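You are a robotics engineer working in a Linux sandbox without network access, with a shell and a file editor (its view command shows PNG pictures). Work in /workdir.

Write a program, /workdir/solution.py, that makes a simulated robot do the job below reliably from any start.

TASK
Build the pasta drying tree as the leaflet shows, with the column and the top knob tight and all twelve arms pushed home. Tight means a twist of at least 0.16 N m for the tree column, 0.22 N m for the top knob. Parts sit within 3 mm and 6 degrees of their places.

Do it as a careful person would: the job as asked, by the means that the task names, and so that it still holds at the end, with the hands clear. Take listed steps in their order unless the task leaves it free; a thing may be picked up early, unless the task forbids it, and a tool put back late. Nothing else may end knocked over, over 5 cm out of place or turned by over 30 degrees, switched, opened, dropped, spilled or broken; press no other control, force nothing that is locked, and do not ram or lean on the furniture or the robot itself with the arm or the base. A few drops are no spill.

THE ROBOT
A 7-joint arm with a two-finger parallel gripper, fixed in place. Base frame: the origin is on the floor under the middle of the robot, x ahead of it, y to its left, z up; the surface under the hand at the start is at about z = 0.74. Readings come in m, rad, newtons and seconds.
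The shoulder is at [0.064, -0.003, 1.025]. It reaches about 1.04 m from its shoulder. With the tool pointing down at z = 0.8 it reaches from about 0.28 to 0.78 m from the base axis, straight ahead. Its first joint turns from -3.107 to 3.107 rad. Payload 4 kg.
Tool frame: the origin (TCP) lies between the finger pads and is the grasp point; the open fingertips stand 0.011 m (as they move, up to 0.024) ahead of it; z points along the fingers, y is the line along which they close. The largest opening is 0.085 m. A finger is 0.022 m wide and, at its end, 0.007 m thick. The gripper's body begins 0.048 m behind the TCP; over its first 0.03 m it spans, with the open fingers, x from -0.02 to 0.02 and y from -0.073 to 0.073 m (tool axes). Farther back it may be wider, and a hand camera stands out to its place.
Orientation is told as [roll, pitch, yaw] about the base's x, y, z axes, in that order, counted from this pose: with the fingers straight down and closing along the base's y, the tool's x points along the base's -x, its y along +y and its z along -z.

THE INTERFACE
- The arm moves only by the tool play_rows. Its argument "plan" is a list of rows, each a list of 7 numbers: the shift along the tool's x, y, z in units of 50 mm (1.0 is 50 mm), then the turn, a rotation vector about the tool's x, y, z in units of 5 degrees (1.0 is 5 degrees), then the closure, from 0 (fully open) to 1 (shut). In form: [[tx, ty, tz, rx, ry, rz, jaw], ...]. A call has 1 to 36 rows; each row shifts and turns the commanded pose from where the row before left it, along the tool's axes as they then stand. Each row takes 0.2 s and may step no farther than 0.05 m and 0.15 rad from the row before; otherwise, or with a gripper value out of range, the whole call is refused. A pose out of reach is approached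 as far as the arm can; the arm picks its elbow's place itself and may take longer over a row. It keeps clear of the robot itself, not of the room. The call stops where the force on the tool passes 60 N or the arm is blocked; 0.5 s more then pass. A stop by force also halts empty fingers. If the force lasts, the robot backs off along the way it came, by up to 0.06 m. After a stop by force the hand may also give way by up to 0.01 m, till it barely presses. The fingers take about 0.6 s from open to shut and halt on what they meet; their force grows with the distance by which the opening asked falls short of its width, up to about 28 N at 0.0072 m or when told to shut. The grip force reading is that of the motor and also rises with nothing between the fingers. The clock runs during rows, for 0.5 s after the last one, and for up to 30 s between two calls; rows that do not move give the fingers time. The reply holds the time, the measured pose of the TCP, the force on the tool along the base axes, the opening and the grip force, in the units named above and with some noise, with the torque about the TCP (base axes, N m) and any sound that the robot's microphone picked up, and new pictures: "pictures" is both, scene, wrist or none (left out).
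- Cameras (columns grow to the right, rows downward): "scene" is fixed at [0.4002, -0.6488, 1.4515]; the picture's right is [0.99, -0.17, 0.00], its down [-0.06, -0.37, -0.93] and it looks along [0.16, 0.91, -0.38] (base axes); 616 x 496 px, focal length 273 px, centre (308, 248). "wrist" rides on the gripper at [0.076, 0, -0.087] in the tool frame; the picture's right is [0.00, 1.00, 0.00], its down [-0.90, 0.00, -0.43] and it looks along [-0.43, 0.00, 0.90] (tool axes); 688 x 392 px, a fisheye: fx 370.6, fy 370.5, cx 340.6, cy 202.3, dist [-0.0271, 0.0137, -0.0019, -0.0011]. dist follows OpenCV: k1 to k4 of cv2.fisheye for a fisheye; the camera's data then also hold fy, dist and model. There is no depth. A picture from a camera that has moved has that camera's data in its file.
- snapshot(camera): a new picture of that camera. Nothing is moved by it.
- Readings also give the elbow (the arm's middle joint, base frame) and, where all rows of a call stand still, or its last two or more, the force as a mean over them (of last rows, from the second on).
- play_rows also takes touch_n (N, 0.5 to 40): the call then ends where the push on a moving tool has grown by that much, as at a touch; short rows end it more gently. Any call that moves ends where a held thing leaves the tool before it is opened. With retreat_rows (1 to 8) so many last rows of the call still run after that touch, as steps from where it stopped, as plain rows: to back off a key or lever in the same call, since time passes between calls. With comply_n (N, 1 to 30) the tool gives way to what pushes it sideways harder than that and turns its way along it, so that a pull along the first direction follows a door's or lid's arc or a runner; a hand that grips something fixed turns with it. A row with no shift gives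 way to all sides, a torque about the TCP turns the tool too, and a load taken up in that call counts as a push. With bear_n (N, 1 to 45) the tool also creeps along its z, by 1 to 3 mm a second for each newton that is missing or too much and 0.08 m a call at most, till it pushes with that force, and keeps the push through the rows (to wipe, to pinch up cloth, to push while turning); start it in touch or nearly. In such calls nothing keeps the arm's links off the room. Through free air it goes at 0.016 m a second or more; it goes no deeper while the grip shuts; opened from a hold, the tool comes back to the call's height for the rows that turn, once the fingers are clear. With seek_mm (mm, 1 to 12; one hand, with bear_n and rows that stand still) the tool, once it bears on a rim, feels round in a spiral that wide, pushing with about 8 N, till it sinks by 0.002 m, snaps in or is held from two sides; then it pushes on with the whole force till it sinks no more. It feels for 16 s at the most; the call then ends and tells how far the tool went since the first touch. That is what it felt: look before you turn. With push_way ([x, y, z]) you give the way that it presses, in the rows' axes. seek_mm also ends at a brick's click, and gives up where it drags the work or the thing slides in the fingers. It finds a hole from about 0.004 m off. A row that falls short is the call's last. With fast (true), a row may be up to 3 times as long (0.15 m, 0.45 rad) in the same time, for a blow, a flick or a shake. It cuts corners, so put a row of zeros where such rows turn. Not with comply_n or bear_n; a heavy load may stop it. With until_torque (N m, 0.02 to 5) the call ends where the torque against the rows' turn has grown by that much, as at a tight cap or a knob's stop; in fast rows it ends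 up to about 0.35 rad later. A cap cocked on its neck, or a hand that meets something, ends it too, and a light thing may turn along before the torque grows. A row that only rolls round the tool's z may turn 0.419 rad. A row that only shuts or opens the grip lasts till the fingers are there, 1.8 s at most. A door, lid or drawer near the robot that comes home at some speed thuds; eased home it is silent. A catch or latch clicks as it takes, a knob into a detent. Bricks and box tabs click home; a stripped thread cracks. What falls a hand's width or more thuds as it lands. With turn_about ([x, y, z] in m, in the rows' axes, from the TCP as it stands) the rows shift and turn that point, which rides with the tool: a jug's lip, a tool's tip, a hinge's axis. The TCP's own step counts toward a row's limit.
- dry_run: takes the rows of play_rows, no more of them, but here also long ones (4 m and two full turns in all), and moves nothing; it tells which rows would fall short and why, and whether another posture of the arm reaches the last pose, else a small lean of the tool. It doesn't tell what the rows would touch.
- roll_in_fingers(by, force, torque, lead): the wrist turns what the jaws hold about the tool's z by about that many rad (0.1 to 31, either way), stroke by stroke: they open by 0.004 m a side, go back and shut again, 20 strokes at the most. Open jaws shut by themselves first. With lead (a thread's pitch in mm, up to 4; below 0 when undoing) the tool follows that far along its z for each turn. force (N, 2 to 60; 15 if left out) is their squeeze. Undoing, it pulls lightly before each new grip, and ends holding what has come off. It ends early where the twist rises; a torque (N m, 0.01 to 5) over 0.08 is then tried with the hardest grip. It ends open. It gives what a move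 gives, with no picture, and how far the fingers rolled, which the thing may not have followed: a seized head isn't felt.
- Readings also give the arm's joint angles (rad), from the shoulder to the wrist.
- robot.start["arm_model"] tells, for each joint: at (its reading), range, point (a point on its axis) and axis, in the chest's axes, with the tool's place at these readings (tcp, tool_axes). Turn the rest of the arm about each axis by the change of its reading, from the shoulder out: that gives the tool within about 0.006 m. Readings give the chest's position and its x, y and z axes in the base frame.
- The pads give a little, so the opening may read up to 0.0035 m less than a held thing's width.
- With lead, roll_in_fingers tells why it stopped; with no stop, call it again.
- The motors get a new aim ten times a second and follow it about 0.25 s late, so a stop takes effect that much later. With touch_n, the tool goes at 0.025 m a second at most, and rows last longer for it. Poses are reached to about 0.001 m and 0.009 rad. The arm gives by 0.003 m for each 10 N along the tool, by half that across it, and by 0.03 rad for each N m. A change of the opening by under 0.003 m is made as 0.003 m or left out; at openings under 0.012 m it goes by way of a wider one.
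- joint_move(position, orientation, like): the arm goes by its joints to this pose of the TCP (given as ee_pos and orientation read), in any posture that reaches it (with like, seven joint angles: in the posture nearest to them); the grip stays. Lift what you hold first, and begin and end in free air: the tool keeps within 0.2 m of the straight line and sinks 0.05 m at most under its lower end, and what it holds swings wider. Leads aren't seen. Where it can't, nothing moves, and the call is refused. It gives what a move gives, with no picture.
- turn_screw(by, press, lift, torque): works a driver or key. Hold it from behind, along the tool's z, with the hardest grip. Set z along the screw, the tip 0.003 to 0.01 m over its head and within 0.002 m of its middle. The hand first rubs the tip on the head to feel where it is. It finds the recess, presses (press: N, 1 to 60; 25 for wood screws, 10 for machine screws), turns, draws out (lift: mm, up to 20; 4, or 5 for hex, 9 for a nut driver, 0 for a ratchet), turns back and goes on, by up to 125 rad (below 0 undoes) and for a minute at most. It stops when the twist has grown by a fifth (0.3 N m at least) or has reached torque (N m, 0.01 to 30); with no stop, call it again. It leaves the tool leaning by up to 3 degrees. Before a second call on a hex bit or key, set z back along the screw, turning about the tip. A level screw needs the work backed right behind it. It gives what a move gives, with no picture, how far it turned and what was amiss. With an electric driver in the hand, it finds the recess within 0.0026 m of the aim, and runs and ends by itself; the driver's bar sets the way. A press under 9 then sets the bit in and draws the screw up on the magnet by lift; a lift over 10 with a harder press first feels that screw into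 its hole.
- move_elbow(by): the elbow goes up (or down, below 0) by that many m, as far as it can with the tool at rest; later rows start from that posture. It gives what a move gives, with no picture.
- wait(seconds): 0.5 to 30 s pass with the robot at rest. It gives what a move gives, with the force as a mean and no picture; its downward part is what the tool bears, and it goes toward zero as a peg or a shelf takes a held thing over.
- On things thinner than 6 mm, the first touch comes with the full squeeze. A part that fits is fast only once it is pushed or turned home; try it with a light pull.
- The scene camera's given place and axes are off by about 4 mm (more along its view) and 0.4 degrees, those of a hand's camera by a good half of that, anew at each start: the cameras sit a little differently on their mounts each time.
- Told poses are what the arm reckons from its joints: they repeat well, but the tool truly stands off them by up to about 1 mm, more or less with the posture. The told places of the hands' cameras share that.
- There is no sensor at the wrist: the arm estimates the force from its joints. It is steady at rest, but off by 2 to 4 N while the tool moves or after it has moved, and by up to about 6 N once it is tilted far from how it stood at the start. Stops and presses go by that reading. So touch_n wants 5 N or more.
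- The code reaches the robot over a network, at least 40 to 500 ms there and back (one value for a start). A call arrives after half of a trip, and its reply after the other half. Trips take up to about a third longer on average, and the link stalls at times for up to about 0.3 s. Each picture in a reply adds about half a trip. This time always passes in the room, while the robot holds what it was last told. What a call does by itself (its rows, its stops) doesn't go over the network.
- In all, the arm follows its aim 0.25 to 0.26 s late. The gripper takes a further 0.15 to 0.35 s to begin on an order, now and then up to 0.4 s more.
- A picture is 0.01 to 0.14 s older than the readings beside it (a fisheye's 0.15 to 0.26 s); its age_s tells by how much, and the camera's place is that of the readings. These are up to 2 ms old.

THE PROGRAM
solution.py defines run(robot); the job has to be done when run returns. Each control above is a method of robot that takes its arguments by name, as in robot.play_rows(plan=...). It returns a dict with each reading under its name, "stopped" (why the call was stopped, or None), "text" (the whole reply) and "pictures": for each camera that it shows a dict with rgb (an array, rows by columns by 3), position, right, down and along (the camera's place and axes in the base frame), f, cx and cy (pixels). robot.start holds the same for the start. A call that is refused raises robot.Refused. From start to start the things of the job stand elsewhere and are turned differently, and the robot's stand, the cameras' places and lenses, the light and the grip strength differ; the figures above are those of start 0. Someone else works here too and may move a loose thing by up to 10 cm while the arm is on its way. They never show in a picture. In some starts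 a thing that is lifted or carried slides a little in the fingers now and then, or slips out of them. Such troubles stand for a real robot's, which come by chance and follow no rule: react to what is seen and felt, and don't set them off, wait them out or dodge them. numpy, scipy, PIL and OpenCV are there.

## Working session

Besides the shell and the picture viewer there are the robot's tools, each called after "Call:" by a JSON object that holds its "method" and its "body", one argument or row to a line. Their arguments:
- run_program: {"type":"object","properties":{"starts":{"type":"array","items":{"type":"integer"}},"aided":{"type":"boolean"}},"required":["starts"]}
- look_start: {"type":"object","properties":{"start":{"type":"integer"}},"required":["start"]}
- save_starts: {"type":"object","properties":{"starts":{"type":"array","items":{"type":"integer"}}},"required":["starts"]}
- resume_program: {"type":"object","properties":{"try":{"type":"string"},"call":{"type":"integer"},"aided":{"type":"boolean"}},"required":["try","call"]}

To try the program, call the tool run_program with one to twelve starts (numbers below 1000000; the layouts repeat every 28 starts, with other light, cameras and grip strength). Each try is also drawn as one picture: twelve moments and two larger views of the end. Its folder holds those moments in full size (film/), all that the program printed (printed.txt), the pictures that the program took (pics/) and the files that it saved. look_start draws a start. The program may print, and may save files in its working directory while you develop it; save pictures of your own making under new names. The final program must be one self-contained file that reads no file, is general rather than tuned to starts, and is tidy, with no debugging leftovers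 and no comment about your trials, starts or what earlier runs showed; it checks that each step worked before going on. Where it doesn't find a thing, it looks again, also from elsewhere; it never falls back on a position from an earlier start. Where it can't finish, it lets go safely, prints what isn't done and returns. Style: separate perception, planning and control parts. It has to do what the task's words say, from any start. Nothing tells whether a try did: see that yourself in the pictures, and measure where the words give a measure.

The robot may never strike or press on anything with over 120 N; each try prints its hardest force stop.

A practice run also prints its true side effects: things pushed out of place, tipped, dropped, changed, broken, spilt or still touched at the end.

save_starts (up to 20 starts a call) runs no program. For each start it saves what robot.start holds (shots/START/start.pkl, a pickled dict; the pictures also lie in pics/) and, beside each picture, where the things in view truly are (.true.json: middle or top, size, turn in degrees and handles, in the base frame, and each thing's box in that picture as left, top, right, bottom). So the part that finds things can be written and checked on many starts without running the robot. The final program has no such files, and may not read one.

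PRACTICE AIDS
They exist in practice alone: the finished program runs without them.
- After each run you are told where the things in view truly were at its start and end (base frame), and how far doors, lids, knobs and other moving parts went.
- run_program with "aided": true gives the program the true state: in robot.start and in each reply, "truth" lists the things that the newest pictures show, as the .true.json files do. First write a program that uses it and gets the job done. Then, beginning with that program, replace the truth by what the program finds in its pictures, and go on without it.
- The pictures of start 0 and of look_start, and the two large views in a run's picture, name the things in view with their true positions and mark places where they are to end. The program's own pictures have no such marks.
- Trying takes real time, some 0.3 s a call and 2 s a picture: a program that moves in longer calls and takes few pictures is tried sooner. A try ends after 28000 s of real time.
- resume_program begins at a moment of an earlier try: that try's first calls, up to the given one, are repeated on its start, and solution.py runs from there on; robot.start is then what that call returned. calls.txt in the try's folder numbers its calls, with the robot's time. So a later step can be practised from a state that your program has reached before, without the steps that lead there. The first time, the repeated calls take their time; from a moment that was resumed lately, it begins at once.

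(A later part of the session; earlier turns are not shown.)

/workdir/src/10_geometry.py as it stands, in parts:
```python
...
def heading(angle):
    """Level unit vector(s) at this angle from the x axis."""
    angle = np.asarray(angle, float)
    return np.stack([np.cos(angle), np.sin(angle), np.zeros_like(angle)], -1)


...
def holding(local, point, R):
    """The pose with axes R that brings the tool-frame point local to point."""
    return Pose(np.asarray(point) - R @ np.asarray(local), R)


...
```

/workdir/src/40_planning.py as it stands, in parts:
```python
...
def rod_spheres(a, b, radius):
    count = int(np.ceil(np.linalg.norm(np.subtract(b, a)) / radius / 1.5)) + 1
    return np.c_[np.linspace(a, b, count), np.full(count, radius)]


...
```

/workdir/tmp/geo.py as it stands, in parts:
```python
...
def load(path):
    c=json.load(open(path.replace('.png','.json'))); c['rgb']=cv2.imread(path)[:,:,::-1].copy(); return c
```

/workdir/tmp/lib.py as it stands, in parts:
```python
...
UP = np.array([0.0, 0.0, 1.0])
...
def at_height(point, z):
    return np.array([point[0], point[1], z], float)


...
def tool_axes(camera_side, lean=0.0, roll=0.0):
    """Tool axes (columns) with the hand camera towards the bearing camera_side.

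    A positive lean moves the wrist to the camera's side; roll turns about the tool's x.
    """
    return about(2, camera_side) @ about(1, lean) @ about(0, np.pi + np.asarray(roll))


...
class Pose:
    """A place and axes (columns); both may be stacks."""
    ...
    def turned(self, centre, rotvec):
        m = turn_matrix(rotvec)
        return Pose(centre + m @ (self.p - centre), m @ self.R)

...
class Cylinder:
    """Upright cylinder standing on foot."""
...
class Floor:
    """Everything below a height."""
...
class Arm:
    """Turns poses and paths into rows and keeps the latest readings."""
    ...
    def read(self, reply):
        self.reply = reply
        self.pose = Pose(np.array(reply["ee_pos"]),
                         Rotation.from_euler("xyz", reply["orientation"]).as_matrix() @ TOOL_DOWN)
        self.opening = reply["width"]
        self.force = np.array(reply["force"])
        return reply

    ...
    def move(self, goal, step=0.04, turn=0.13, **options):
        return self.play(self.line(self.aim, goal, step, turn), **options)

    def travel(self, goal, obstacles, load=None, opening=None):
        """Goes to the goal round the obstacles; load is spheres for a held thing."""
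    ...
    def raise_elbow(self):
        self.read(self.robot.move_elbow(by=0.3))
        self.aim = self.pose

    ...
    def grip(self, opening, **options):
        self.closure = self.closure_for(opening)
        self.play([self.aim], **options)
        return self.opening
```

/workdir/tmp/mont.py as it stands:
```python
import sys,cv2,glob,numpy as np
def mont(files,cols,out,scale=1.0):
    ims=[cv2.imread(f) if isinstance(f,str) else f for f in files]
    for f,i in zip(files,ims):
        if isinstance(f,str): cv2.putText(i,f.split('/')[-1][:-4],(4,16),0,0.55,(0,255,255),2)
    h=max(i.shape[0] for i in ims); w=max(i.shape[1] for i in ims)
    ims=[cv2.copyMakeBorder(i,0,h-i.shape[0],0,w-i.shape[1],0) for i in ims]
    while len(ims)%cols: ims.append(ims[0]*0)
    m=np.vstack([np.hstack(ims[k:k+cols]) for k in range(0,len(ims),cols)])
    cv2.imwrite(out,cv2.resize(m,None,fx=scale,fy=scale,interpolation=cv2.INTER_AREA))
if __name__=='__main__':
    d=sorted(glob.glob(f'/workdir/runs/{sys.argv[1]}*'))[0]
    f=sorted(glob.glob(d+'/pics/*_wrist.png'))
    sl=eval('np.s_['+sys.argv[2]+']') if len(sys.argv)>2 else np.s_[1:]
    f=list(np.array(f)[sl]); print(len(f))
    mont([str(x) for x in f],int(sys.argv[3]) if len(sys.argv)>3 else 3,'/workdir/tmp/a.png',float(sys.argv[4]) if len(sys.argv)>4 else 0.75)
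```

View /workdir/tmp/a.png

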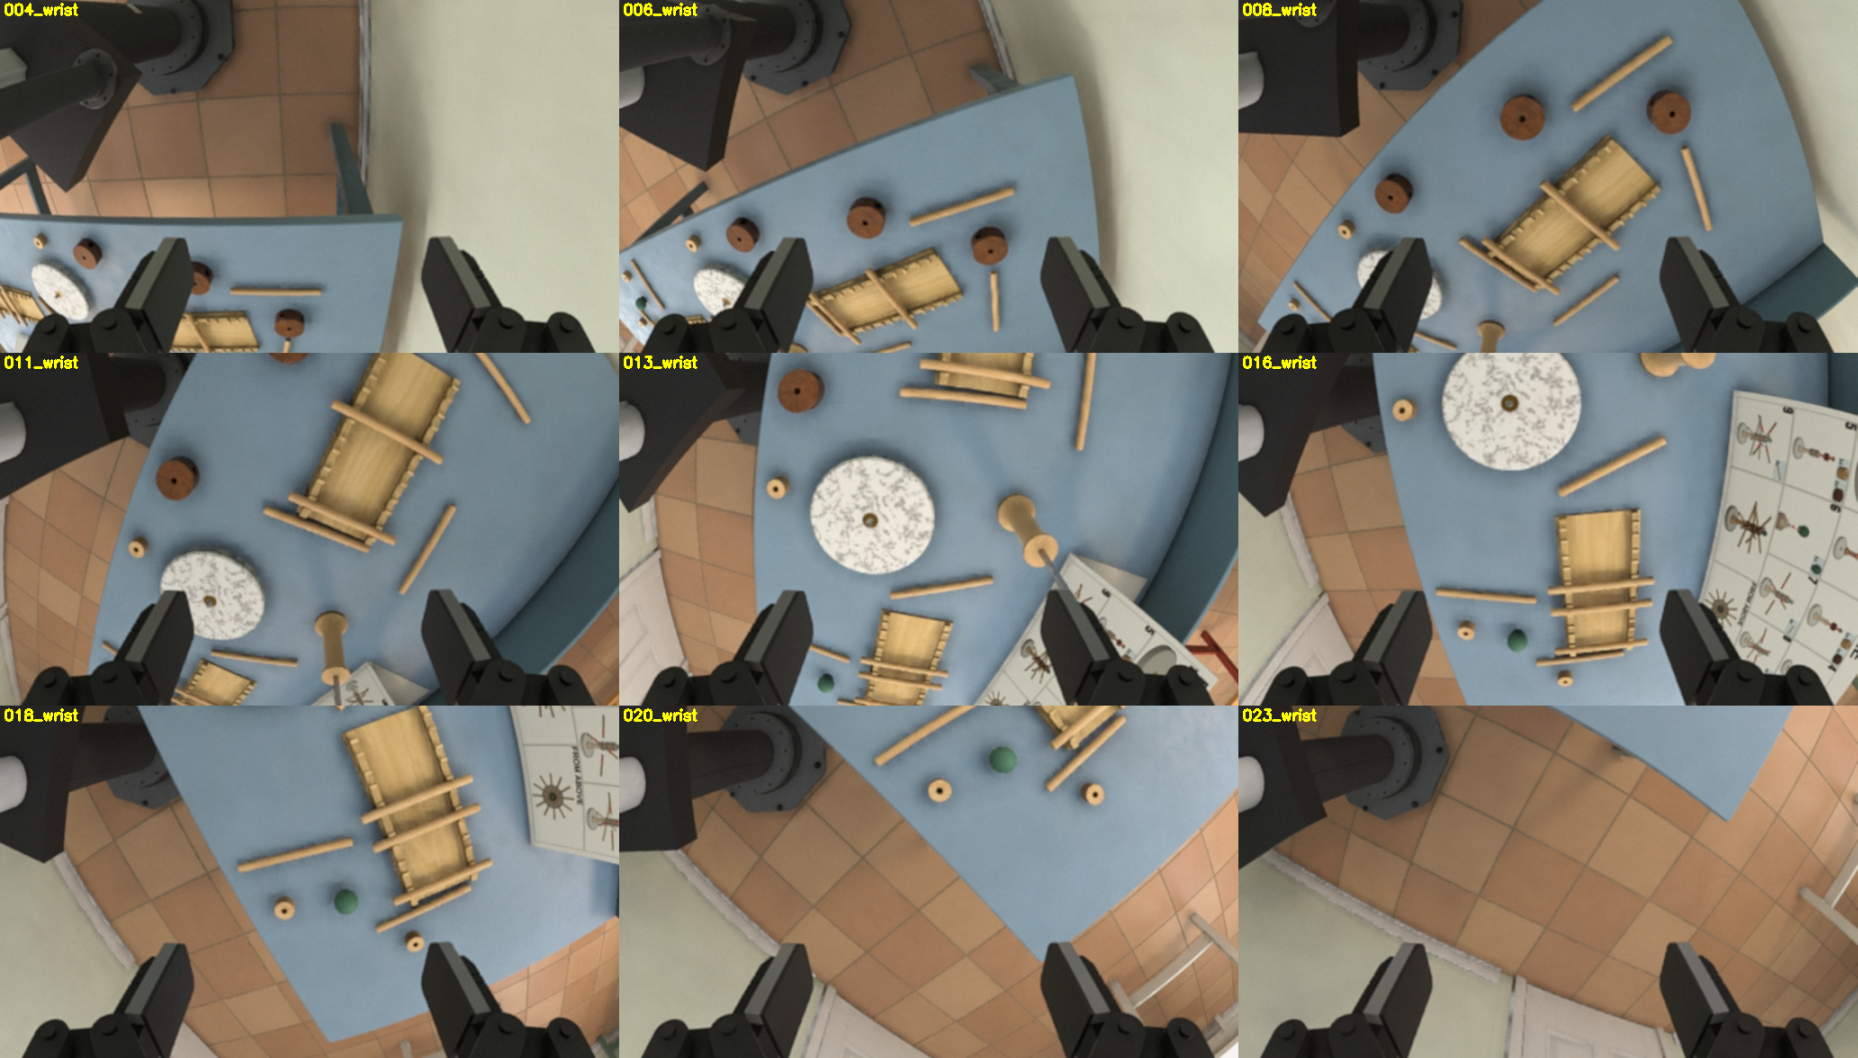

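```bash
cd /workdir && python3 -c "
import pickle
d=pickle.load(open('runs/011_start0/survey.pkl','rb'))
seen={}
for l in d['log']:
    for t in l['truth']:
        seen[t['name']]=t
for k,t in seen.items(): print(t)
print(d['start'].keys())
"; cat runs/009_start0/calls.txt | cut -c1-200; cat tmp/explib.py
```

```text
{'name': 'marble base', 'centre': [0.437, 0.291, 0.759], 'size': [0.17, 0.17, 0.038], 'yaw': -39.0, 'tilt': 0, 'foot_top_z': [0.74, 0.778]}
{'name': 'arm hub', 'centre': [0.243, 0.311, 0.754], 'size': [0.056, 0.056, 0.028], 'yaw': -175.0, 'tilt': 0, 'foot_top_z': [0.74, 0.768]}
{'name': 'tree spacer', 'centre': [0.596, -0.042, 0.75], 'size': [0.028, 0.028, 0.02], 'yaw': 105.0, 'tilt': 0, 'foot_top_z': [0.74, 0.76]}
{'name': 'drying arm', 'centre': [0.698, 0.174, 0.762], 'size': [0.16, 0.012, 0.012], 'yaw': 46.0, 'tilt': 6, 'foot_top_z': [0.755, 0.769]}
dict_keys(['stopped', 'text', 'time', 'ee_pos', 'orientation', 'force', 'ft_torque', 'width', 'grip_force', 'joint angles', 'elbow', 'chest position', 'chest axes', 'truth', 'pictures', 'arm_model'])
1 4.3 s play_rows
2 7.9 s play_rows
3 9.8 s play_rows
4 11.3 s play_rows
5 12.8 s play_rows
6 15.9 s play_rows
7 21.1 s play_rows
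8 22.1 s play_rows
9 24.4 s play_rows
10 41.8 s play_rows
11 44.9 s play_rows
12 48.0 s play_rows
13 51.1 s play_rows
14 54.1 s play_rows
15 55.8 s play_rows
16 120.6 s roll_in_fingers
17 122.1 s play_rows
18 123.6 s play_rows
19 191.1 s roll_in_fingers
20 192.6 s play_rows
21 257.6 s roll_in_fingers
22 259.1 s play_rows
23 260.7 s play_rows
24 262.1 s play_rows
25 263.7 s play_rows
26 265.4 s play_rows
27 266.9 s play_rows
28 268.5 s play_rows
29 270.1 s play_rows
30 271.6 s play_rows
31 273.1 s play_rows
32 274.7 s play_rows
33 276.3 s play_rows
34 277.9 s play_rows
35 279.6 s play_rows
36 281.1 s play_rows
37 282.7 s play_rows
38 284.2 s play_rows
39 285.8 s play_rows
40 287.4 s play_rows
41 289.0 s play_rows
42 290.6 s play_rows
43 292.1 s play_rows
44 293.7 s play_rows
45 295.2 s play_rows
46 296.8 s play_rows
import numpy as np, cv2, json
from scipy.spatial.transform import Rotation as Rot
R0=np.diag([-1.,1,-1])
def Rof(o): return Rot.from_euler('xyz',o).as_matrix()@R0
def Oof(R): return Rot.from_matrix(R@R0).as_euler('xyz')
CAMP=np.array([0.076,0,-0.087])
CAMR=np.array([[0,1,0],[-0.9011,0,-0.4337],[-0.4337,0,0.9011]])
def cam_pose(pos,look,up=(0,0,1)):
    a=np.array(look,float)-pos; a/=np.linalg.norm(a)
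    r=np.cross(a,up); r/=np.linalg.norm(r); d=np.cross(a,r)
    R=np.array([r,d,a]).T@CAMR
    return np.array(pos)-R@CAMP,R
def show(r):
    print(r['text'])
def jm(robot,p,R,**k):
    try:
        r=robot.joint_move(position=[float(x) for x in p],orientation=[float(x) for x in Oof(R)],**k)
        show(r); return r
    except robot.Refused as e:
        print('REFUSED',e); return None
def look(robot,pos,at,up=(0,0,1)):
    p,R=cam_pose(np.array(pos,float),at,up)
    print('tcp',p, 'z',R[:,2])
    r=jm(robot,p,R)
    if r:
        robot.wait(seconds=0.5)
        return robot.snapshot(camera='wrist')
import time
class M:
    def __init__(s,robot):
        s.robot=robot; s.take(robot.start); s.jaw=0
    def take(s,r):
        s.r=r; s.p=np.array(r['ee_pos']); s.R=Rof(r['orientation']); s.q=np.array(r['joint angles']); return r
    def rows(s,p,R,step=0.045,rot=0.14,n=None,jaw=None):
        if jaw is not None: s.jaw=jaw
        d=np.array(p)-s.p; w=Rot.from_matrix(s.R.T@R).as_rotvec()
        n=n or int(max(1,np.ceil(np.linalg.norm(d)/step),np.ceil(np.linalg.norm(w)/rot)))
        out=[];Rc=s.R
        for i in range(n):
            out.append([*(Rc.T@d/n/0.05),*(np.degrees(w/n)/5),s.jaw]); Rc=Rc@Rot.from_rotvec(w/n).as_matrix()
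        return [[float(x) for x in r] for r in out]
    def play(s,rows,**k):
        return s.take(s.robot.play_rows(plan=rows,**k))
    def go(s,p,R,step=0.045,rot=0.14,n=None,jaw=None,**k):
        rows=s.rows(p,R,step,rot,n,jaw)
        while rows:
            r=s.play(rows[:36],**k); rows=rows[36:]
            if r['stopped']: print('STOP',r['stopped']); break
        print('go t=%.1f'%r['time'],'err mm',np.round((s.p-p)*1e3,1),'mrad',np.round(Rot.from_matrix(s.R@R.T).as_rotvec()*1e3),'q',s.q,'F',r['force'],r['ft_torque'],'w',r['width'],r['grip_force'])
        return r
    def grip(s,j,**k):
        s.jaw=j; r=s.play([[0,0,0,0,0,0,j]],**k); print('grip',j,'t',r['time'],r['width'],r['grip_force']); return r
```

```bash
cd /workdir && python3 -c "
import pickle,json
d=json.load(open('shots/0/pics/000_scene.true.json')) if __import__('os').path.exists('shots/0/pics/000_scene.true.json') else None
print(d)
" | cut -c1-3000; ls shots/0 shots/0/pics; cat runs/009_start0/solution.py | tail -50; cat runs/009_start0/printed.txt | cut -c1-260 | head -40
```

```text
{'time_s': 0.0, 'things': [{'name': 'marble base', 'centre': [0.437, 0.291, 0.759], 'size': [0.17, 0.17, 0.038], 'yaw': -39.0, 'tilt': 0, 'foot_top_z': [0.74, 0.778], 'box': [256, 306, 297, 336]}, {'name': 'arm hub', 'centre': [0.112, 0.498, 0.754], 'size': [0.056, 0.056, 0.028], 'yaw': 165.0, 'tilt': 0, 'foot_top_z': [0.74, 0.768], 'box': [196, 294, 210, 305]}, {'name': 'tree spacer', 'centre': [0.328, 0.202, 0.75], 'size': [0.028, 0.028, 0.02], 'yaw': -157.0, 'tilt': 0, 'foot_top_z': [0.74, 0.76], 'box': [245, 334, 253, 343]}, {'name': 'drying arm', 'centre': [0.196, 0.773, 0.746], 'size': [0.16, 0.012, 0.012], 'yaw': 34.0, 'tilt': 0, 'foot_top_z': [0.74, 0.752], 'box': [214, 268, 241, 278]}, {'name': 'drying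 arm', 'centre': [0.04, 0.619, 0.746], 'size': [0.16, 0.012, 0.012], 'yaw': 134.0, 'tilt': 0, 'foot_top_z': [0.74, 0.752], 'box': [183, 283, 204, 294]}, {'name': 'drying arm', 'centre': [0.247, 0.595, 0.762], 'size': [0.16, 0.012, 0.012], 'yaw': 52.0, 'tilt': 6, 'foot_top_z': [0.755, 0.769], 'box': [223, 278, 246, 294]}, {'name': 'drying arm', 'centre': [0.364, 0.478, 0.746], 'size': [0.16, 0.012, 0.012], 'yaw': -126.0, 'tilt': 15, 'foot_top_z': [0.738, 0.753], 'box': [247, 290, 269, 308]}, {'name': 'arm hub', 'centre': [0.081, 0.689, 0.754], 'size': [0.056, 0.056, 0.028], 'yaw': 69.0, 'tilt': 0, 'foot_top_z': [0.74, 0.768], 'box': [198, 275, 210, 285]}, {'name': 'tree spacer', 'centre': [0.805, -0.027, 0.75], 'size': [0.028, 0.028, 0.02], 'yaw': 43.0, 'tilt': 0, 'foot_top_z': [0.74, 0.76], 'box': [391, 364, 400, 375]}, {'name': 'drying arm', 'centre': [0.435, 0.631, 0.746], 'size': [0.16, 0.012, 0.012], 'yaw': 144.0, 'tilt': 0, 'foot_top_z': [0.74, 0.752], 'box': [259, 277, 286, 286]}, {'name': 'drying arm', 'centre': [0.349, 0.516, 0.762], 'size': [0.16, 0.012, 0.012], 'yaw': 52.0, 'tilt': 6, 'foot_top_z': [0.755, 0.769], 'box': [244, 284, 266, 301]}, {'name': 'drying arm', 'centre': [0.59, 0.312, 0.746], 'size': [0.16, 0.012, 0.012], 'yaw': -111.0, 'tilt': 128, 'foot_top_z': [0.738, 0.754], 'box': [307, 304, 316, 328]}, {'name': 'drying arm', 'centre': [0.792, 0.03, 0.746], 'size': [0.16, 0.012, 0.012], 'yaw': 48.0, 'tilt': 0, 'foot_top_z': [0.74, 0.752], 'box': [375, 343, 392, 375]}, {'name': 'arm hub', 'centre': [0.243, 0.311, 0.754], 'size': [0.056, 0.056, 0.028], 'yaw': -175.0, 'tilt': 0, 'foot_top_z': [0.74, 0.768], 'box': [221, 315, 236, 329]}, {'name': 'tree spacer', 'centre': [0.596, -0.042, 0.75], 'size': [0.028, 0.028, 0.02], 'yaw': 105.0, 'tilt': 0, 'foot_top_z':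 [0.74, 0.76], 'box': [330, 376, 340, 388]}, {'name': 'drying arm', 'centre': [0.698, 0.174, 0.762], 'size': [0.16, 0.012, 0.012], 'yaw': 46.0, 'tilt': 6, 'foot_top_z': [0.755, 0.769], 'box': [335, 319, 356, 343]}]}
shots/0:
pics
start.pkl

shots/0/pics:
000_scene.json
000_scene.png
000_scene.true.json
000_wrist.json
000_wrist.png
000_wrist.true.json
    try:
        r=robot.joint_move(position=[float(x) for x in p],orientation=[float(x) for x in Oof(R)],**k)
        show(r); return r
    except robot.Refused as e:
        print('REFUSED',e); return None
def look(robot,pos,at,up=(0,0,1)):
    p,R=cam_pose(np.array(pos,float),at,up)
    print('tcp',p, 'z',R[:,2])
    r=jm(robot,p,R)
    if r:
        robot.wait(seconds=0.5)
        return robot.snapshot(camera='wrist')
import time
class M:
    def __init__(s,robot):
        s.robot=robot; s.take(robot.start); s.jaw=0
    def take(s,r):
        s.r=r; s.p=np.array(r['ee_pos']); s.R=Rof(r['orientation']); s.q=np.array(r['joint angles']); return r
    def rows(s,p,R,step=0.045,rot=0.14,n=None,jaw=None):
        if jaw is not None: s.jaw=jaw
        d=np.array(p)-s.p; w=Rot.from_matrix(s.R.T@R).as_rotvec()
        n=n or int(max(1,np.ceil(np.linalg.norm(d)/step),np.ceil(np.linalg.norm(w)/rot)))
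        out=[];Rc=s.R
        for i in range(n):
            out.append([*(Rc.T@d/n/0.05),*(np.degrees(w/n)/5),s.jaw]); Rc=Rc@Rot.from_rotvec(w/n).as_matrix()
        return [[float(x) for x in r] for r in out]
    def play(s,rows,**k):
        return s.take(s.robot.play_rows(plan=rows,**k))
    def go(s,p,R,step=0.045,rot=0.14,n=None,jaw=None,**k):
        rows=s.rows(p,R,step,rot,n,jaw)
        while rows:
            r=s.play(rows[:36],**k); rows=rows[36:]
            if r['stopped']: print('STOP',r['stopped']); break
        print('go t=%.1f'%r['time'],'err mm',np.round((s.p-p)*1e3,1),'mrad',np.round(Rot.from_matrix(s.R@R.T).as_rotvec()*1e3),'q',s.q,'F',r['force'],r['ft_torque'],'w',r['width'],r['grip_force'])
        return r
    def grip(s,j,**k):
        s.jaw=j; r=s.play([[0,0,0,0,0,0,j]],**k); print('grip',j,'t',r['time'],r['width'],r['grip_force']); return r
def run(robot):
    m=M(robot); m.jaw=0.8
    m.grip(0.8)
    for k in range(2):
        r=m.take(robot.roll_in_fingers(by=31,force=30,torque=0.25,lead=1.25)); print(r['text'])
        m.play([[0,0,0,0,0,0,0.8]],pictures='wrist')
        if 'stopped:' in r['text']: break
    m.play([[0,0,0,0,0,-4,0.8]]*3,pictures='wrist')
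    m.grip(1)
    for k in range(10):
        r=m.play([[0,0,0,0,0,0.4,1]]+[[0,0,0,0,0,0,1]]*3,pictures='wrist' if k in (0,9) else 'none'); print(r['time'],r['orientation'],r['force'],r['ft_torque'],r['stopped'])
    for k in range(12):
        r=m.play([[0,0,0,0,0,-0.4,1]]+[[0,0,0,0,0,0,1]]*3,pictures='wrist' if k in (11,) else 'none'); print(r['time'],r['orientation'],r['force'],r['ft_torque'],r['stopped'])
grip 0.8 t 123.6 0.0172 0.0
time: 191.1
ee_pos: [0.4374, 0.2915, 1.0137]
orientation: [-0.007, 0.005, 2.28]
force: [0.7, -0.9, 1.9]
mean force: [0.96, -0.52, 1.85]
ft_torque: [0.17, 0.24, 0.12]
width: 0.0141
grip_force: 0.2
joint angles: [0.946, 0.436, 0.443, 1.436, -0.185, 1.304, -1.354]
elbow: [0.17, 0.143, 1.4049]
chest position: [-0.0002, -0.0001, 1.0248]
chest axes: [[1.0, 0.0, 0.0], [0.0, 1.0, 0.0], [0.0, 0.0, 1.0]]
fingers rolled: 10.402
strokes: 6
time: 257.6
ee_pos: [0.4385, 0.2901, 1.0141]
orientation: [-0.002, -0.005, 0.188]
force: [0.2, 0.1, 2.4]
mean force: [0.16, -0.04, 2.34]
ft_torque: [-0.05, -0.02, 0.08]
width: 0.0141
grip_force: 0.0
joint angles: [1.351, 0.651, 1.255, 1.449, -0.616, 1.475, -3.06]
elbow: [0.126, 0.2522, 1.3559]
chest position: [-0.0002, -0.0001, 1.0248]
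chest axes: [[1.0, 0.0, 0.0], [0.0, 1.0, 0.0], [0.0, 0.0, 1.0]]
fingers rolled: 14.661
strokes: 6
grip 1 t 262.1 0.008 27.5
263.7 [-0.003, 0.003, 1.208] [0.9, 0.3, 2.4] [-0.17, 0.26, 0.08] None
265.4 [-0.003, 0.003, 1.174] [0.5, 1.0, 0.4] [-0.3, 0.24, -0.02] None
266.9 [-0.004, 0.002, 1.136] [1.1, 0.9, 0.2] [-0.28, 0.3, 0.04] None
268.5 [-0.004, 0.002, 1.107] [0.7, 0.7, 0.5] [-0.29, 0.22, 0.1] None
270.1 [-0.003, 0.002, 1.068] [1.5, 0.9, 1.2] [-0.25, 0.34, 0.12] None
271.6 [-0.004, 0.002, 1.03] [2.3, 0.1, 0.4] [-0.12, 0.42, 0.14] None
273.1 [-0.004, 0.002, 0.995] [2.4, 0.6, 1.8] [-0.23, 0.42, 0.09] None
274.7 [-0.003, 0.002, 0.965] [1.5, 0.2, 0.6] [-0.21, 0.3, 0.1] None
276.3 [-0.002, 0.001, 0.93] [1.5, 0.3, 0.9] [-0.16, 0.34, 0.06] None
277.9 [-0.007, -0.002, 0.892] [1.1, 0.3, 1.3] [-0.07, 0.25, 0.08] None
```

```bash
cd /workdir && cat > exp/common.py <<'EOF'


import pickle
np.set_printoptions(precision=4, suppress=True, linewidth=200)
def say(arm, label=''):
    r=arm.reply
    print(f"{label} t={r['time']:.1f} p={np.round(arm.pose.p,4)} F={r['force']} T={r['ft_torque']} w={r['width']} g={r['grip_force']} q={np.round(r['joint angles'],2)} stop={r['stopped']}", ' | '.join(l for l in r['text'].split('\n') if l.split(':')[0] not in ('time','ee_pos','orientation','force','ft_torque','width','grip_force','joint angles','elbow','chest position','chest axes','stopped','truth') and not l.startswith('picture'))[:300])
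def snap(arm):
    return arm.robot.snapshot(camera='wrist')
def truths(r,name=None):
    for t in r['truth']:
        if name is None or name in t['name']: print('   ',t['name'],t['centre'],t['yaw'],t['tilt'])
EOF
cat > build.sh <<'EOF'
#!/bin/bash
# usage: build.sh [experiment.py]
cd /workdir
if [ -n "$1" ]; then cat $(ls src/[0-8]*.py) exp/common.py "$@" > solution.py; else cat src/[0-9]*.py > solution.py; fi
python3 -c "import ast;ast.parse(open('/workdir/solution.py').read())"
cat $(ls src/[0-8]*.py) > tmp/lib.py
EOF
cat > exp/e1.py <<'EOF'
def run(robot):
    arm=Arm(robot); arm.closure=0.8
    rod=np.array([0.4375,0.291,0.764])
    obst=[Floor(0.745),Cylinder(rod,0.02,0.28)]
    arm.move(Pose(at_height(arm.pose.p,1.12),arm.pose.R)); say(arm,'up')
    arm.move(arm.aim.turned(arm.aim.p,[0,0,1.5])); say(arm,'turn')
    arm.raise_elbow(); say(arm,'elbow')
    hub=np.array([0.243,0.311,0.765])
    R=tool_axes(np.radians(140),0.7)
    arm.travel(Pose(hub+0.06*UP,R),obst,opening=0.085); say(arm,'above')
    snap(arm)
    arm.move(Pose(hub,R)); say(arm,'at'); snap(arm)
    arm.grip(0.0); say(arm,'grip')
    arm.move(Pose(hub+0.06*UP,R)); say(arm,'lift'); truths(snap(arm),'hub')
    R=tool_axes(np.radians(140+10),0.7)
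    arm.travel(Pose(at_height(rod,1.044+0.025+0.02),R),obst,load=np.array([[0,0,0.005,0.035]])); say(arm,'over'); truths(snap(arm))
    arm.move(Pose(at_height(rod,1.044+0.025+0.004),R)); say(arm,'near'); truths(snap(arm),'hub')
    arm.move(Pose(at_height(rod,1.044+0.025-0.02),R),step=0.003,touch_n=6); say(arm,'down'); truths(snap(arm),'hub')
EOF
./build.sh exp/e1.py
```

```text
(no output)
```

Call:
{"method": "resume_program", "body": {
  "try": "009_start0",
  "call": 22,
  "aided": true
}}

```text
start 0: the program ran to its end; ended at 288 s after 16 calls; force stops 0; side effects: sk hub2 is still touched; picture: runs/012_start0/film.png
truly, at the start (base frame, m): marble base middle [0.437, 0.291, 0.759], turned -39.0 degrees; arm hub middle [0.112, 0.498, 0.754], turned 165.0 degrees; tree spacer middle [0.328, 0.202, 0.75], turned -157.0 degrees; drying arm middle [0.196, 0.773, 0.746], turned 34.0 degrees; drying arm middle [0.04, 0.619, 0.746], turned 134.0 degrees; drying arm middle [0.247, 0.595, 0.762], turned 52.0 degrees; drying arm middle [0.364, 0.478, 0.746], turned -126.0 degrees; arm hub middle [0.081, 0.689, 0.754], turned 69.0 degrees; tree spacer middle [0.805, -0.027, 0.75], turned 43.0 degrees; drying arm middle [0.435, 0.631, 0.746], turned 144.0 degrees; drying arm middle [0.349, 0.516, 0.762], turned 52.0 degrees; drying arm middle [0.59, 0.312, 0.746], turned -111.0 degrees; drying arm middle [0.792, 0.03, 0.746], turned 48.0 degrees; arm hub middle [0.243, 0.311, 0.754], turned -175.0 degrees; tree spacer middle [0.596, -0.042, 0.75], turned 105.0 degrees; drying arm middle [0.698, 0.174, 0.762], turned 46.0 degrees
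truly, at the end (base frame, m): marble base middle [0.437, 0.291, 0.759], turned -39.0 degrees; arm hub middle [0.112, 0.498, 0.754], turned 165.0 degrees; tree spacer middle [0.328, 0.202, 0.75], turned -157.0 degrees; drying arm middle [0.196, 0.773, 0.746], turned 34.0 degrees; drying arm middle [0.04, 0.619, 0.746], turned 134.0 degrees; drying arm middle [0.247, 0.595, 0.762], turned 52.0 degrees; drying arm middle [0.364, 0.478, 0.746], turned -126.0 degrees; arm hub middle [0.081, 0.689, 0.754], turned 69.0 degrees; tree spacer middle [0.805, -0.027, 0.75], turned 43.0 degrees; drying arm middle [0.435, 0.631, 0.746], turned 144.0 degrees; drying arm middle [0.349, 0.516, 0.762], turned 52.0 degrees; drying arm middle [0.59, 0.312, 0.746], turned -111.0 degrees; drying arm middle [0.792, 0.03, 0.746], turned 48.0 degrees; arm hub middle [0.437, 0.29, 1.038], turned -165.0 degrees; tree spacer middle [0.596, -0.042, 0.75], turned 105.0 degrees; drying arm middle [0.698, 0.174, 0.762], turned 46.0 degrees
.08] w=0.0848 g=0.1 q=[ 1.18  0.82 -0.5   1.87  0.89  1.29  0.22] stop=None joints allow a turn about the tool's z of: [4.014, -3.142]
at t=275.0 p=[0.2432 0.3113 0.7645] F=[3.1, 0.7, 1.0] T=[-0.03, 0.66, -0.05] w=0.0848 g=0.1 q=[ 1.21  0.95 -0.44  1.87  0.96  1.2   0.12] stop=None joints allow a turn about the tool's z of: [3.84, -3.142]
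grip t=277.4 p=[0.2431 0.3112 0.7647] F=[2.9, 0.5, 0.5] T=[-0.02, 0.6, 0.01] w=0.0561 g=27.7 q=[ 1.21  0.94 -0.44  1.88  0.96  1.2   0.12] stop=None mean force: [2.94, 0.45, 0.47] | joints allow a turn about the tool's z of: [3.84, -3.142]
lift t=278.6 p=[0.2431 0.3108 0.8248] F=[2.4, 1.5, -1.4] T=[-0.33, 0.54, -0.17] w=0.0561 g=27.1 q=[ 1.18  0.81 -0.49  1.87  0.89  1.29  0.22] stop=None joints allow a turn about the tool's z of: [4.014, -3.142]
    arm hub [0.112, 0.498, 0.754] 165.0 0
    arm hub [0.081, 0.689, 0.754] 69.0 0
    arm hub [0.243, 0.31, 0.814] -175.0 0
over t=283.0 p=[0.4384 0.2903 1.0881] F=[2.5, 0.2, 0.8] T=[-0.11, 0.47, 0.03] w=0.0561 g=27.6 q=[ 0.73  0.39 -0.51  1.52  0.88  1.48  1.22] stop=None joints allow a turn about the tool's z of: [4.363, -1.92]
    marble base [0.437, 0.291, 0.759] -39.0 0
    arm hub [0.112, 0.498, 0.754] 165.0 0
    tree spacer [0.328, 0.202, 0.75] -157.0 0
    drying arm [0.196, 0.773, 0.746] 34.0 0
    drying arm [0.04, 0.619, 0.746] 134.0 0
    drying arm [0.247, 0.595, 0.762] 52.0 6
    drying arm [0.364, 0.478, 0.746] -126.0 15
    arm hub [0.081, 0.689, 0.754] 69.0 0
    tree spacer [0.805, -0.027, 0.75] 43.0 0
    drying arm [0.435, 0.631, 0.746] 144.0 0
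    drying arm [0.349, 0.516, 0.762] 52.0 6
    drying arm [0.59, 0.312, 0.746] -111.0 128
    drying arm [0.792, 0.03, 0.746] 48.0 0
    arm hub [0.437, 0.29, 1.077] -165.0 0
    tree spacer [0.596, -0.042, 0.75] 105.0 0
    drying arm [0.698, 0.174, 0.762] 46.0 6
near t=284.3 p=[0.4371 0.2905 1.072 ] F=[2.3, 1.2, -0.8] T=[-0.22, 0.2, 0.03] w=0.0561 g=27.6 q=[ 0.74  0.4  -0.51  1.56  0.89  1.45  1.18] stop=None joints allow a turn about the tool's z of: [4.363, -1.92]
    arm hub [0.112, 0.498, 0.754] 165.0 0
    arm hub [0.081, 0.689, 0.754] 69.0 0
    arm hub [0.437, 0.29, 1.061] -165.0 0
down t=287.4 p=[0.4379 0.291  1.0484] F=[3.8, 0.7, 1.1] T=[-0.05, 0.6, 0.2] w=0.0561 g=27.7 q=[ 0.74  0.43 -0.5   1.61  0.91  1.41  1.13] stop=None joints allow a turn about the tool's z of: [4.363, -2.094]
    arm hub [0.112, 0.498, 0.754] 165.0 0
    arm hub [0.081, 0.689, 0.754] 69.0 0
    arm hub [0.437, 0.29, 1.038] -165.0 0
```

```bash
cd /workdir && python3 tmp/mont.py 012 : 3 0.9; cat runs/012*/calls.txt | tail -17 | tr '\n' ';'
```

```text
7
22 259.1 s play_rows;23 260.5 s play_rows;24 263.8 s play_rows;25 266.3 s move_elbow;26 273.4 s play_rows;27 273.7 s snapshot;28 275.0 s play_rows;29 275.2 s snapshot;30 277.4 s play_rows;31 278.6 s play_rows;32 278.8 s snapshot;33 283.0 s play_rows;34 283.2 s snapshot;35 284.3 s play_rows;36 284.7 s snapshot;37 287.4 s play_rows;38 287.7 s snapshot;
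```

View /workdir/tmp/a.png

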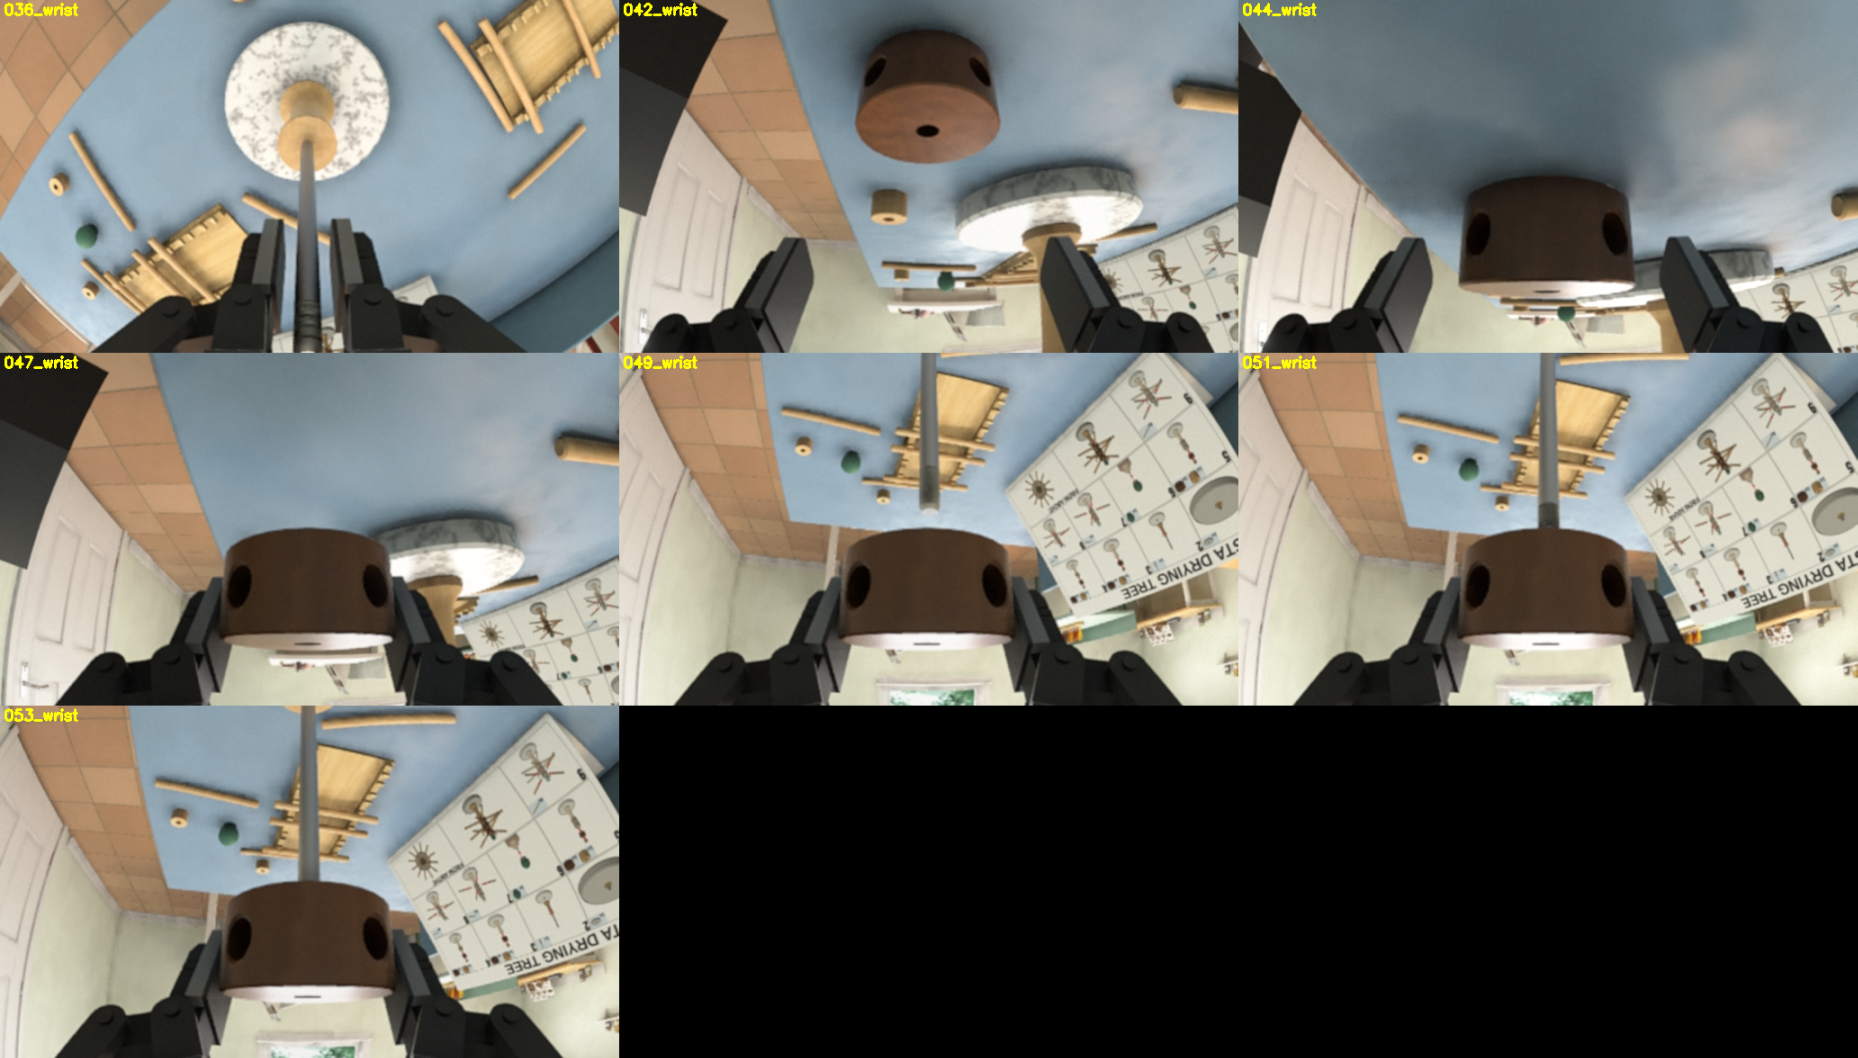

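```bash
cd /workdir && cat > exp/e2.py <<'EOF'
def run(robot):
    arm=Arm(robot); arm.closure=1.0
    rod=np.array([0.4375,0.291,0.764])
    R=tool_axes(np.radians(150),0.7)
    for d in [(0,0),(1,0),(2,0),(3,0),(-1,0),(-2,0),(-3,0),(0,1),(0,2),(0,3),(0,-1),(0,-2),(0,-3)]:
        off=(d[0]*heading(np.radians(150))+d[1]*heading(np.radians(240)))*1e-3
        arm.move(Pose(at_height(rod,1.075)+off,R))
        f0=arm.force.copy(); p0=arm.pose.p-rod
        arm.move(Pose(at_height(rod,1.052)+off,R),step=0.003,touch_n=6)
        print(d,np.round([p0@heading(np.radians(150))*1e3,p0@heading(np.radians(240))*1e3],1),'z',arm.pose.p[2],'F',arm.force-f0,arm.reply['stopped'])
        arm.move(Pose(at_height(arm.aim.p,1.075),R))
    truths(snap(arm),'hub'); truths(snap(arm),'base')
EOF
./build.sh exp/e2.py
```

```text
(no output)
```

Call:
{"method": "resume_program", "body": {
  "try": "012_start0",
  "call": 36,
  "aided": true
}}

```text
start 0: the program ran to its end; ended at 338 s after 41 calls; force stops 0; side effects: sk hub2 is still touched; picture: runs/013_start0/film.png
truly, at the start (base frame, m): marble base middle [0.437, 0.291, 0.759], turned -39.0 degrees; arm hub middle [0.112, 0.498, 0.754], turned 165.0 degrees; tree spacer middle [0.328, 0.202, 0.75], turned -157.0 degrees; drying arm middle [0.196, 0.773, 0.746], turned 34.0 degrees; drying arm middle [0.04, 0.619, 0.746], turned 134.0 degrees; drying arm middle [0.247, 0.595, 0.762], turned 52.0 degrees; drying arm middle [0.364, 0.478, 0.746], turned -126.0 degrees; arm hub middle [0.081, 0.689, 0.754], turned 69.0 degrees; tree spacer middle [0.805, -0.027, 0.75], turned 43.0 degrees; drying arm middle [0.435, 0.631, 0.746], turned 144.0 degrees; drying arm middle [0.349, 0.516, 0.762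], turned 52.0 degrees; drying arm middle [0.59, 0.312, 0.746], turned -111.0 degrees; drying arm middle [0.792, 0.03, 0.746], turned 48.0 degrees; arm hub middle [0.243, 0.311, 0.754], turned -175.0 degrees; tree spacer middle [0.596, -0.042, 0.75], turned 105.0 degrees; drying arm middle [0.698, 0.174, 0.762], turned 46.0 degrees
truly, at the end (base frame, m): marble base middle [0.437, 0.291, 0.759], turned -39.0 degrees; arm hub middle [0.112, 0.498, 0.754], turned 165.0 degrees; tree spacer middle [0.328, 0.202, 0.75], turned -157.0 degrees; drying arm middle [0.196, 0.773, 0.746], turned 34.0 degrees; drying arm middle [0.04, 0.619, 0.746], turned 134.0 degrees; drying arm middle [0.247, 0.595, 0.762], turned 52.0 degrees; drying arm middle [0.364, 0.478, 0.746], turned -126.0 degrees; arm hub middle [0.081, 0.689, 0.754], turned 69.0 degrees; tree spacer middle [0.805, -0.027, 0.75], turned 43.0 degrees; drying arm middle [0.435, 0.631, 0.746], turned 144.0 degrees; drying arm middle [0.349, 0.516, 0.762], turned 52.0 degrees; drying arm middle [0.59, 0.312, 0.746], turned -111.0 degrees; drying arm middle [0.792, 0.03, 0.746], turned 48.0 degrees; arm hub middle [0.438, 0.293, 1.064], turned -165.0 degrees; tree spacer middle [0.596, -0.042, 0.75], turned 105.0 degrees; drying arm middle [0.698, 0.174, 0.762], turned 46.0 degrees
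(0, 0) [-0.1  0.3] z 1.0517 F [1.6 1.1 2.9] None
(1, 0) [1.  0.1] z 1.0509 F [-0.4  0.7  1.1] None
(2, 0) [2.4 0. ] z 1.0676 F [ 1.9 -0.9  0.6] stopped in row 5: the force on the tool changed by as much as was asked; the commanded pose now lies on the row's line, as far along as the tool got
(3, 0) [3.4 0.3] z 1.0692 F [ 0.9 -1.2  3. ] stopped in row 4: the force on the tool changed by as much as was asked; the commanded pose now lies on the row's line, as far along as the tool got
(-1, 0) [-0.5  0.1] z 1.0521 F [ 2.5 -0.4  2.9] None
(-2, 0) [-1.6  0.2] z 1.0518 F [-2.2  1.9  1.6] None
(-3, 0) [-2.4  0.6] z 1.0513 F [-0.1  0.1  4.1] None
(0, 1) [1.  0.9] z 1.068 F [1.4 1.3 0.6] stopped in row 5: the force on the tool changed by as much as was asked; the commanded pose now lies on the row's line, as far along as the tool got
(0, 2) [0.8 2.6] z 1.069 F [-0.3  1.4  1. ] stopped in row 5: the force on the tool changed by as much as was asked; the commanded pose now lies on the row's line, as far along as the tool got
(0, 3) [0.2 3.6] z 1.0688 F [-1.  -1.4  3.4] stopped in row 4: the force on the tool changed by as much as was asked; the commanded pose now lies on the row's line, as far along as the tool got
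(0, -1) [-1.  -0.8] z 1.0513 F [ 1.1  1.7 -0.3] None
(0, -2) [-0.4 -1.9] z 1.0516 F [ 1.5 -0.7  3.1] None
(0, -3) [ 0.3 -2.9] z 1.0674 F [0.1 0.3 1.9] stopped in row 5: the force on the tool changed by as much as was asked; the commanded pose now lies on the row's line, as far along as the tool got
    arm hub [0.112, 0.498, 0.754] 165.0 0
    arm hub [0.081, 0.689, 0.754] 69.0 0
    arm hub [0.438, 0.293, 1.064] -165.0 1
    marble base [0.437, 0.291, 0.759] -39.0 0
```

```bash
cd /workdir && cat > exp/e3.py <<'EOF'
def run(robot):
    arm=Arm(robot); arm.closure=1.0
    rod=np.array([0.4372,0.2905,0.764])
    obst=[Floor(0.745),Cylinder(rod,0.02,0.28),Cylinder(rod,0.03,0.17)]
    R=arm.pose.R
    arm.move(Pose(at_height(arm.pose.p,0.93),R),step=0.02); say(arm,'low')
    arm.move(Pose(at_height(arm.pose.p,0.90),R),step=0.003,touch_n=6); say(arm,'seat'); truths(snap(arm),'hub')
    arm.grip(0.075); truths(snap(arm),'hub')
    arm.move(Pose(arm.aim.p+0.06*heading(np.radians(150))+0.02*UP,R)); say(arm,'off');truths(snap(arm),'hub')
    d=np.array([0.59,0.312,0.746]); a=np.radians(69)
    R=tool_axes(a)
    g=d+0.025*heading(a)+0.020*UP
    arm.travel(Pose(g+0.06*UP,R),obst,opening=0.035); say(arm,'above'); snap(arm)
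    arm.move(Pose(g,R)); arm.grip(0); say(arm,'grip'); snap(arm)
    arm.move(Pose(g+0.1*UP,R)); say(arm,'lift'); truths(snap(arm),'arm')
    a=np.radians(15); R=tool_axes(a)
    tip=np.array([-0.105,0,0.020])
    c=at_height(rod,0.908)
    arm.travel(holding(tip,c+0.05*heading(a),R),obst,load=rod_spheres(tip,tip+[0.16,0,0],0.006)); say(arm,'front'); truths(snap(arm),'arm')
    arm.move(holding(tip,c+0.032*heading(a),R)); say(arm,'near'); truths(snap(arm),'arm')
EOF
./build.sh exp/e3.py
```

```text
(no output)
```

Call:
{"method": "resume_program", "body": {
  "try": "012_start0",
  "call": 38,
  "aided": true
}}

```text
start 0: the program ran to its end; ended at 311 s after 18 calls; force stops 0; side effects: sk arm6 is still touched; picture: runs/014_start0/film.png
truly, at the start (base frame, m): marble base middle [0.437, 0.291, 0.759], turned -39.0 degrees; arm hub middle [0.112, 0.498, 0.754], turned 165.0 degrees; tree spacer middle [0.328, 0.202, 0.75], turned -157.0 degrees; drying arm middle [0.196, 0.773, 0.746], turned 34.0 degrees; drying arm middle [0.04, 0.619, 0.746], turned 134.0 degrees; drying arm middle [0.247, 0.595, 0.762], turned 52.0 degrees; drying arm middle [0.364, 0.478, 0.746], turned -126.0 degrees; arm hub middle [0.081, 0.689, 0.754], turned 69.0 degrees; tree spacer middle [0.805, -0.027, 0.75], turned 43.0 degrees; drying arm middle [0.435, 0.631, 0.746], turned 144.0 degrees; drying arm middle [0.349, 0.516, 0.762], turned 52.0 degrees; drying arm middle [0.59, 0.312, 0.746], turned -111.0 degrees; drying arm middle [0.792, 0.03, 0.746], turned 48.0 degrees; arm hub middle [0.243, 0.311, 0.754], turned -175.0 degrees; tree spacer middle [0.596, -0.042, 0.75], turned 105.0 degrees; drying arm middle [0.698, 0.174, 0.762],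 turned 46.0 degrees
truly, at the end (base frame, m): marble base middle [0.437, 0.291, 0.759], turned -39.0 degrees; arm hub middle [0.112, 0.498, 0.754], turned 165.0 degrees; tree spacer middle [0.328, 0.202, 0.75], turned -157.0 degrees; drying arm middle [0.196, 0.773, 0.746], turned 34.0 degrees; drying arm middle [0.04, 0.619, 0.746], turned 134.0 degrees; drying arm middle [0.247, 0.595, 0.762], turned 52.0 degrees; drying arm middle [0.364, 0.478, 0.746], turned -126.0 degrees; arm hub middle [0.081, 0.689, 0.754], turned 69.0 degrees; tree spacer middle [0.805, -0.027, 0.75], turned 43.0 degrees; drying arm middle [0.435, 0.631, 0.746], turned 144.0 degrees; drying arm middle [0.349, 0.516, 0.762], turned 52.0 degrees; drying arm middle [0.544, 0.319, 0.908], turned -165.0 degrees; drying arm middle [0.792, 0.03, 0.746], turned 48.0 degrees; arm hub middle [0.437, 0.291, 0.898], turned -165.0 degrees; tree spacer middle [0.596, -0.042, 0.75], turned 105.0 degrees; drying arm middle [0.698, 0.174, 0.762], turned 46.0 degrees
urn about the tool's z of: [4.014, -2.793]
grip t=304.3 p=[0.5989 0.3364 0.7654] F=[0.1, -0.5, 0.9] T=[0.01, -0.03, 0.23] w=0.0115 g=27.7 q=[ 0.39  1.09 -0.41  1.04  0.42  1.08  0.42] stop=None mean force: [0.17, -0.46, 0.99] | joints allow a turn about the tool's z of: [4.189, -2.967]
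lift t=306.1 p=[0.5981 0.3364 0.8658] F=[0.8, -0.4, 1.8] T=[0.05, 0.14, 0.05] w=0.0115 g=28.0 q=[ 0.39  0.97 -0.44  0.96  0.37  1.28  0.46] stop=None joints allow a turn about the tool's z of: [4.014, -2.793]
    arm hub [0.112, 0.498, 0.754] 165.0 0
    drying arm [0.196, 0.773, 0.746] 34.0 0
    drying arm [0.04, 0.619, 0.746] 134.0 0
    drying arm [0.247, 0.595, 0.762] 52.0 6
    drying arm [0.364, 0.478, 0.746] -126.0 15
    arm hub [0.081, 0.689, 0.754] 69.0 0
    drying arm [0.435, 0.631, 0.746] 144.0 0
    drying arm [0.349, 0.516, 0.762] 52.0 6
    drying arm [0.588, 0.312, 0.846] -111.0 129
    drying arm [0.792, 0.03, 0.746] 48.0 0
    arm hub [0.437, 0.291, 0.898] -165.0 0
    drying arm [0.698, 0.174, 0.762] 46.0 6
front t=309.1 p=[0.5863 0.3314 0.9283] F=[1.4, -1.5, 0.0] T=[0.07, 0.19, -0.08] w=0.0115 g=27.4 q=[ 0.46  0.86 -0.24  0.94  0.18  1.36 -0.39] stop=None joints allow a turn about the tool's z of: [2.967, -3.84]
    arm hub [0.112, 0.498, 0.754] 165.0 0
    drying arm [0.196, 0.773, 0.746] 34.0 0
    drying arm [0.04, 0.619, 0.746] 134.0 0
    drying arm [0.247, 0.595, 0.762] 52.0 6
    drying arm [0.364, 0.478, 0.746] -126.0 15
    arm hub [0.081, 0.689, 0.754] 69.0 0
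    drying arm [0.435, 0.631, 0.746] 144.0 0
    drying arm [0.349, 0.516, 0.762] 52.0 6
    drying arm [0.561, 0.325, 0.909] -165.0 129
    drying arm [0.792, 0.03, 0.746] 48.0 0
    arm hub [0.437, 0.291, 0.898] -165.0 0
    drying arm [0.698, 0.174, 0.762] 46.0 6
near t=310.6 p=[0.5695 0.3259 0.9285] F=[1.7, 2.1, 1.1] T=[-0.22, 0.2, 0.04] w=0.0115 g=28.1 q=[ 0.46  0.81 -0.24  1.04  0.18  1.31 -0.41] stop=None joints allow a turn about the tool's z of: [2.967, -3.84]
    arm hub [0.112, 0.498, 0.754] 165.0 0
    drying arm [0.196, 0.773, 0.746] 34.0 0
    drying arm [0.04, 0.619, 0.746] 134.0 0
    drying arm [0.247, 0.595, 0.762] 52.0 6
    drying arm [0.364, 0.478, 0.746] -126.0 15
    arm hub [0.081, 0.689, 0.754] 69.0 0
    drying arm [0.435, 0.631, 0.746] 144.0 0
    drying arm [0.349, 0.516, 0.762] 52.0 6
    drying arm [0.544, 0.319, 0.908] -165.0 129
    drying arm [0.792, 0.03, 0.746] 48.0 0
    arm hub [0.437, 0.291, 0.898] -165.0 0
    drying arm [0.698, 0.174, 0.762] 46.0 6
```

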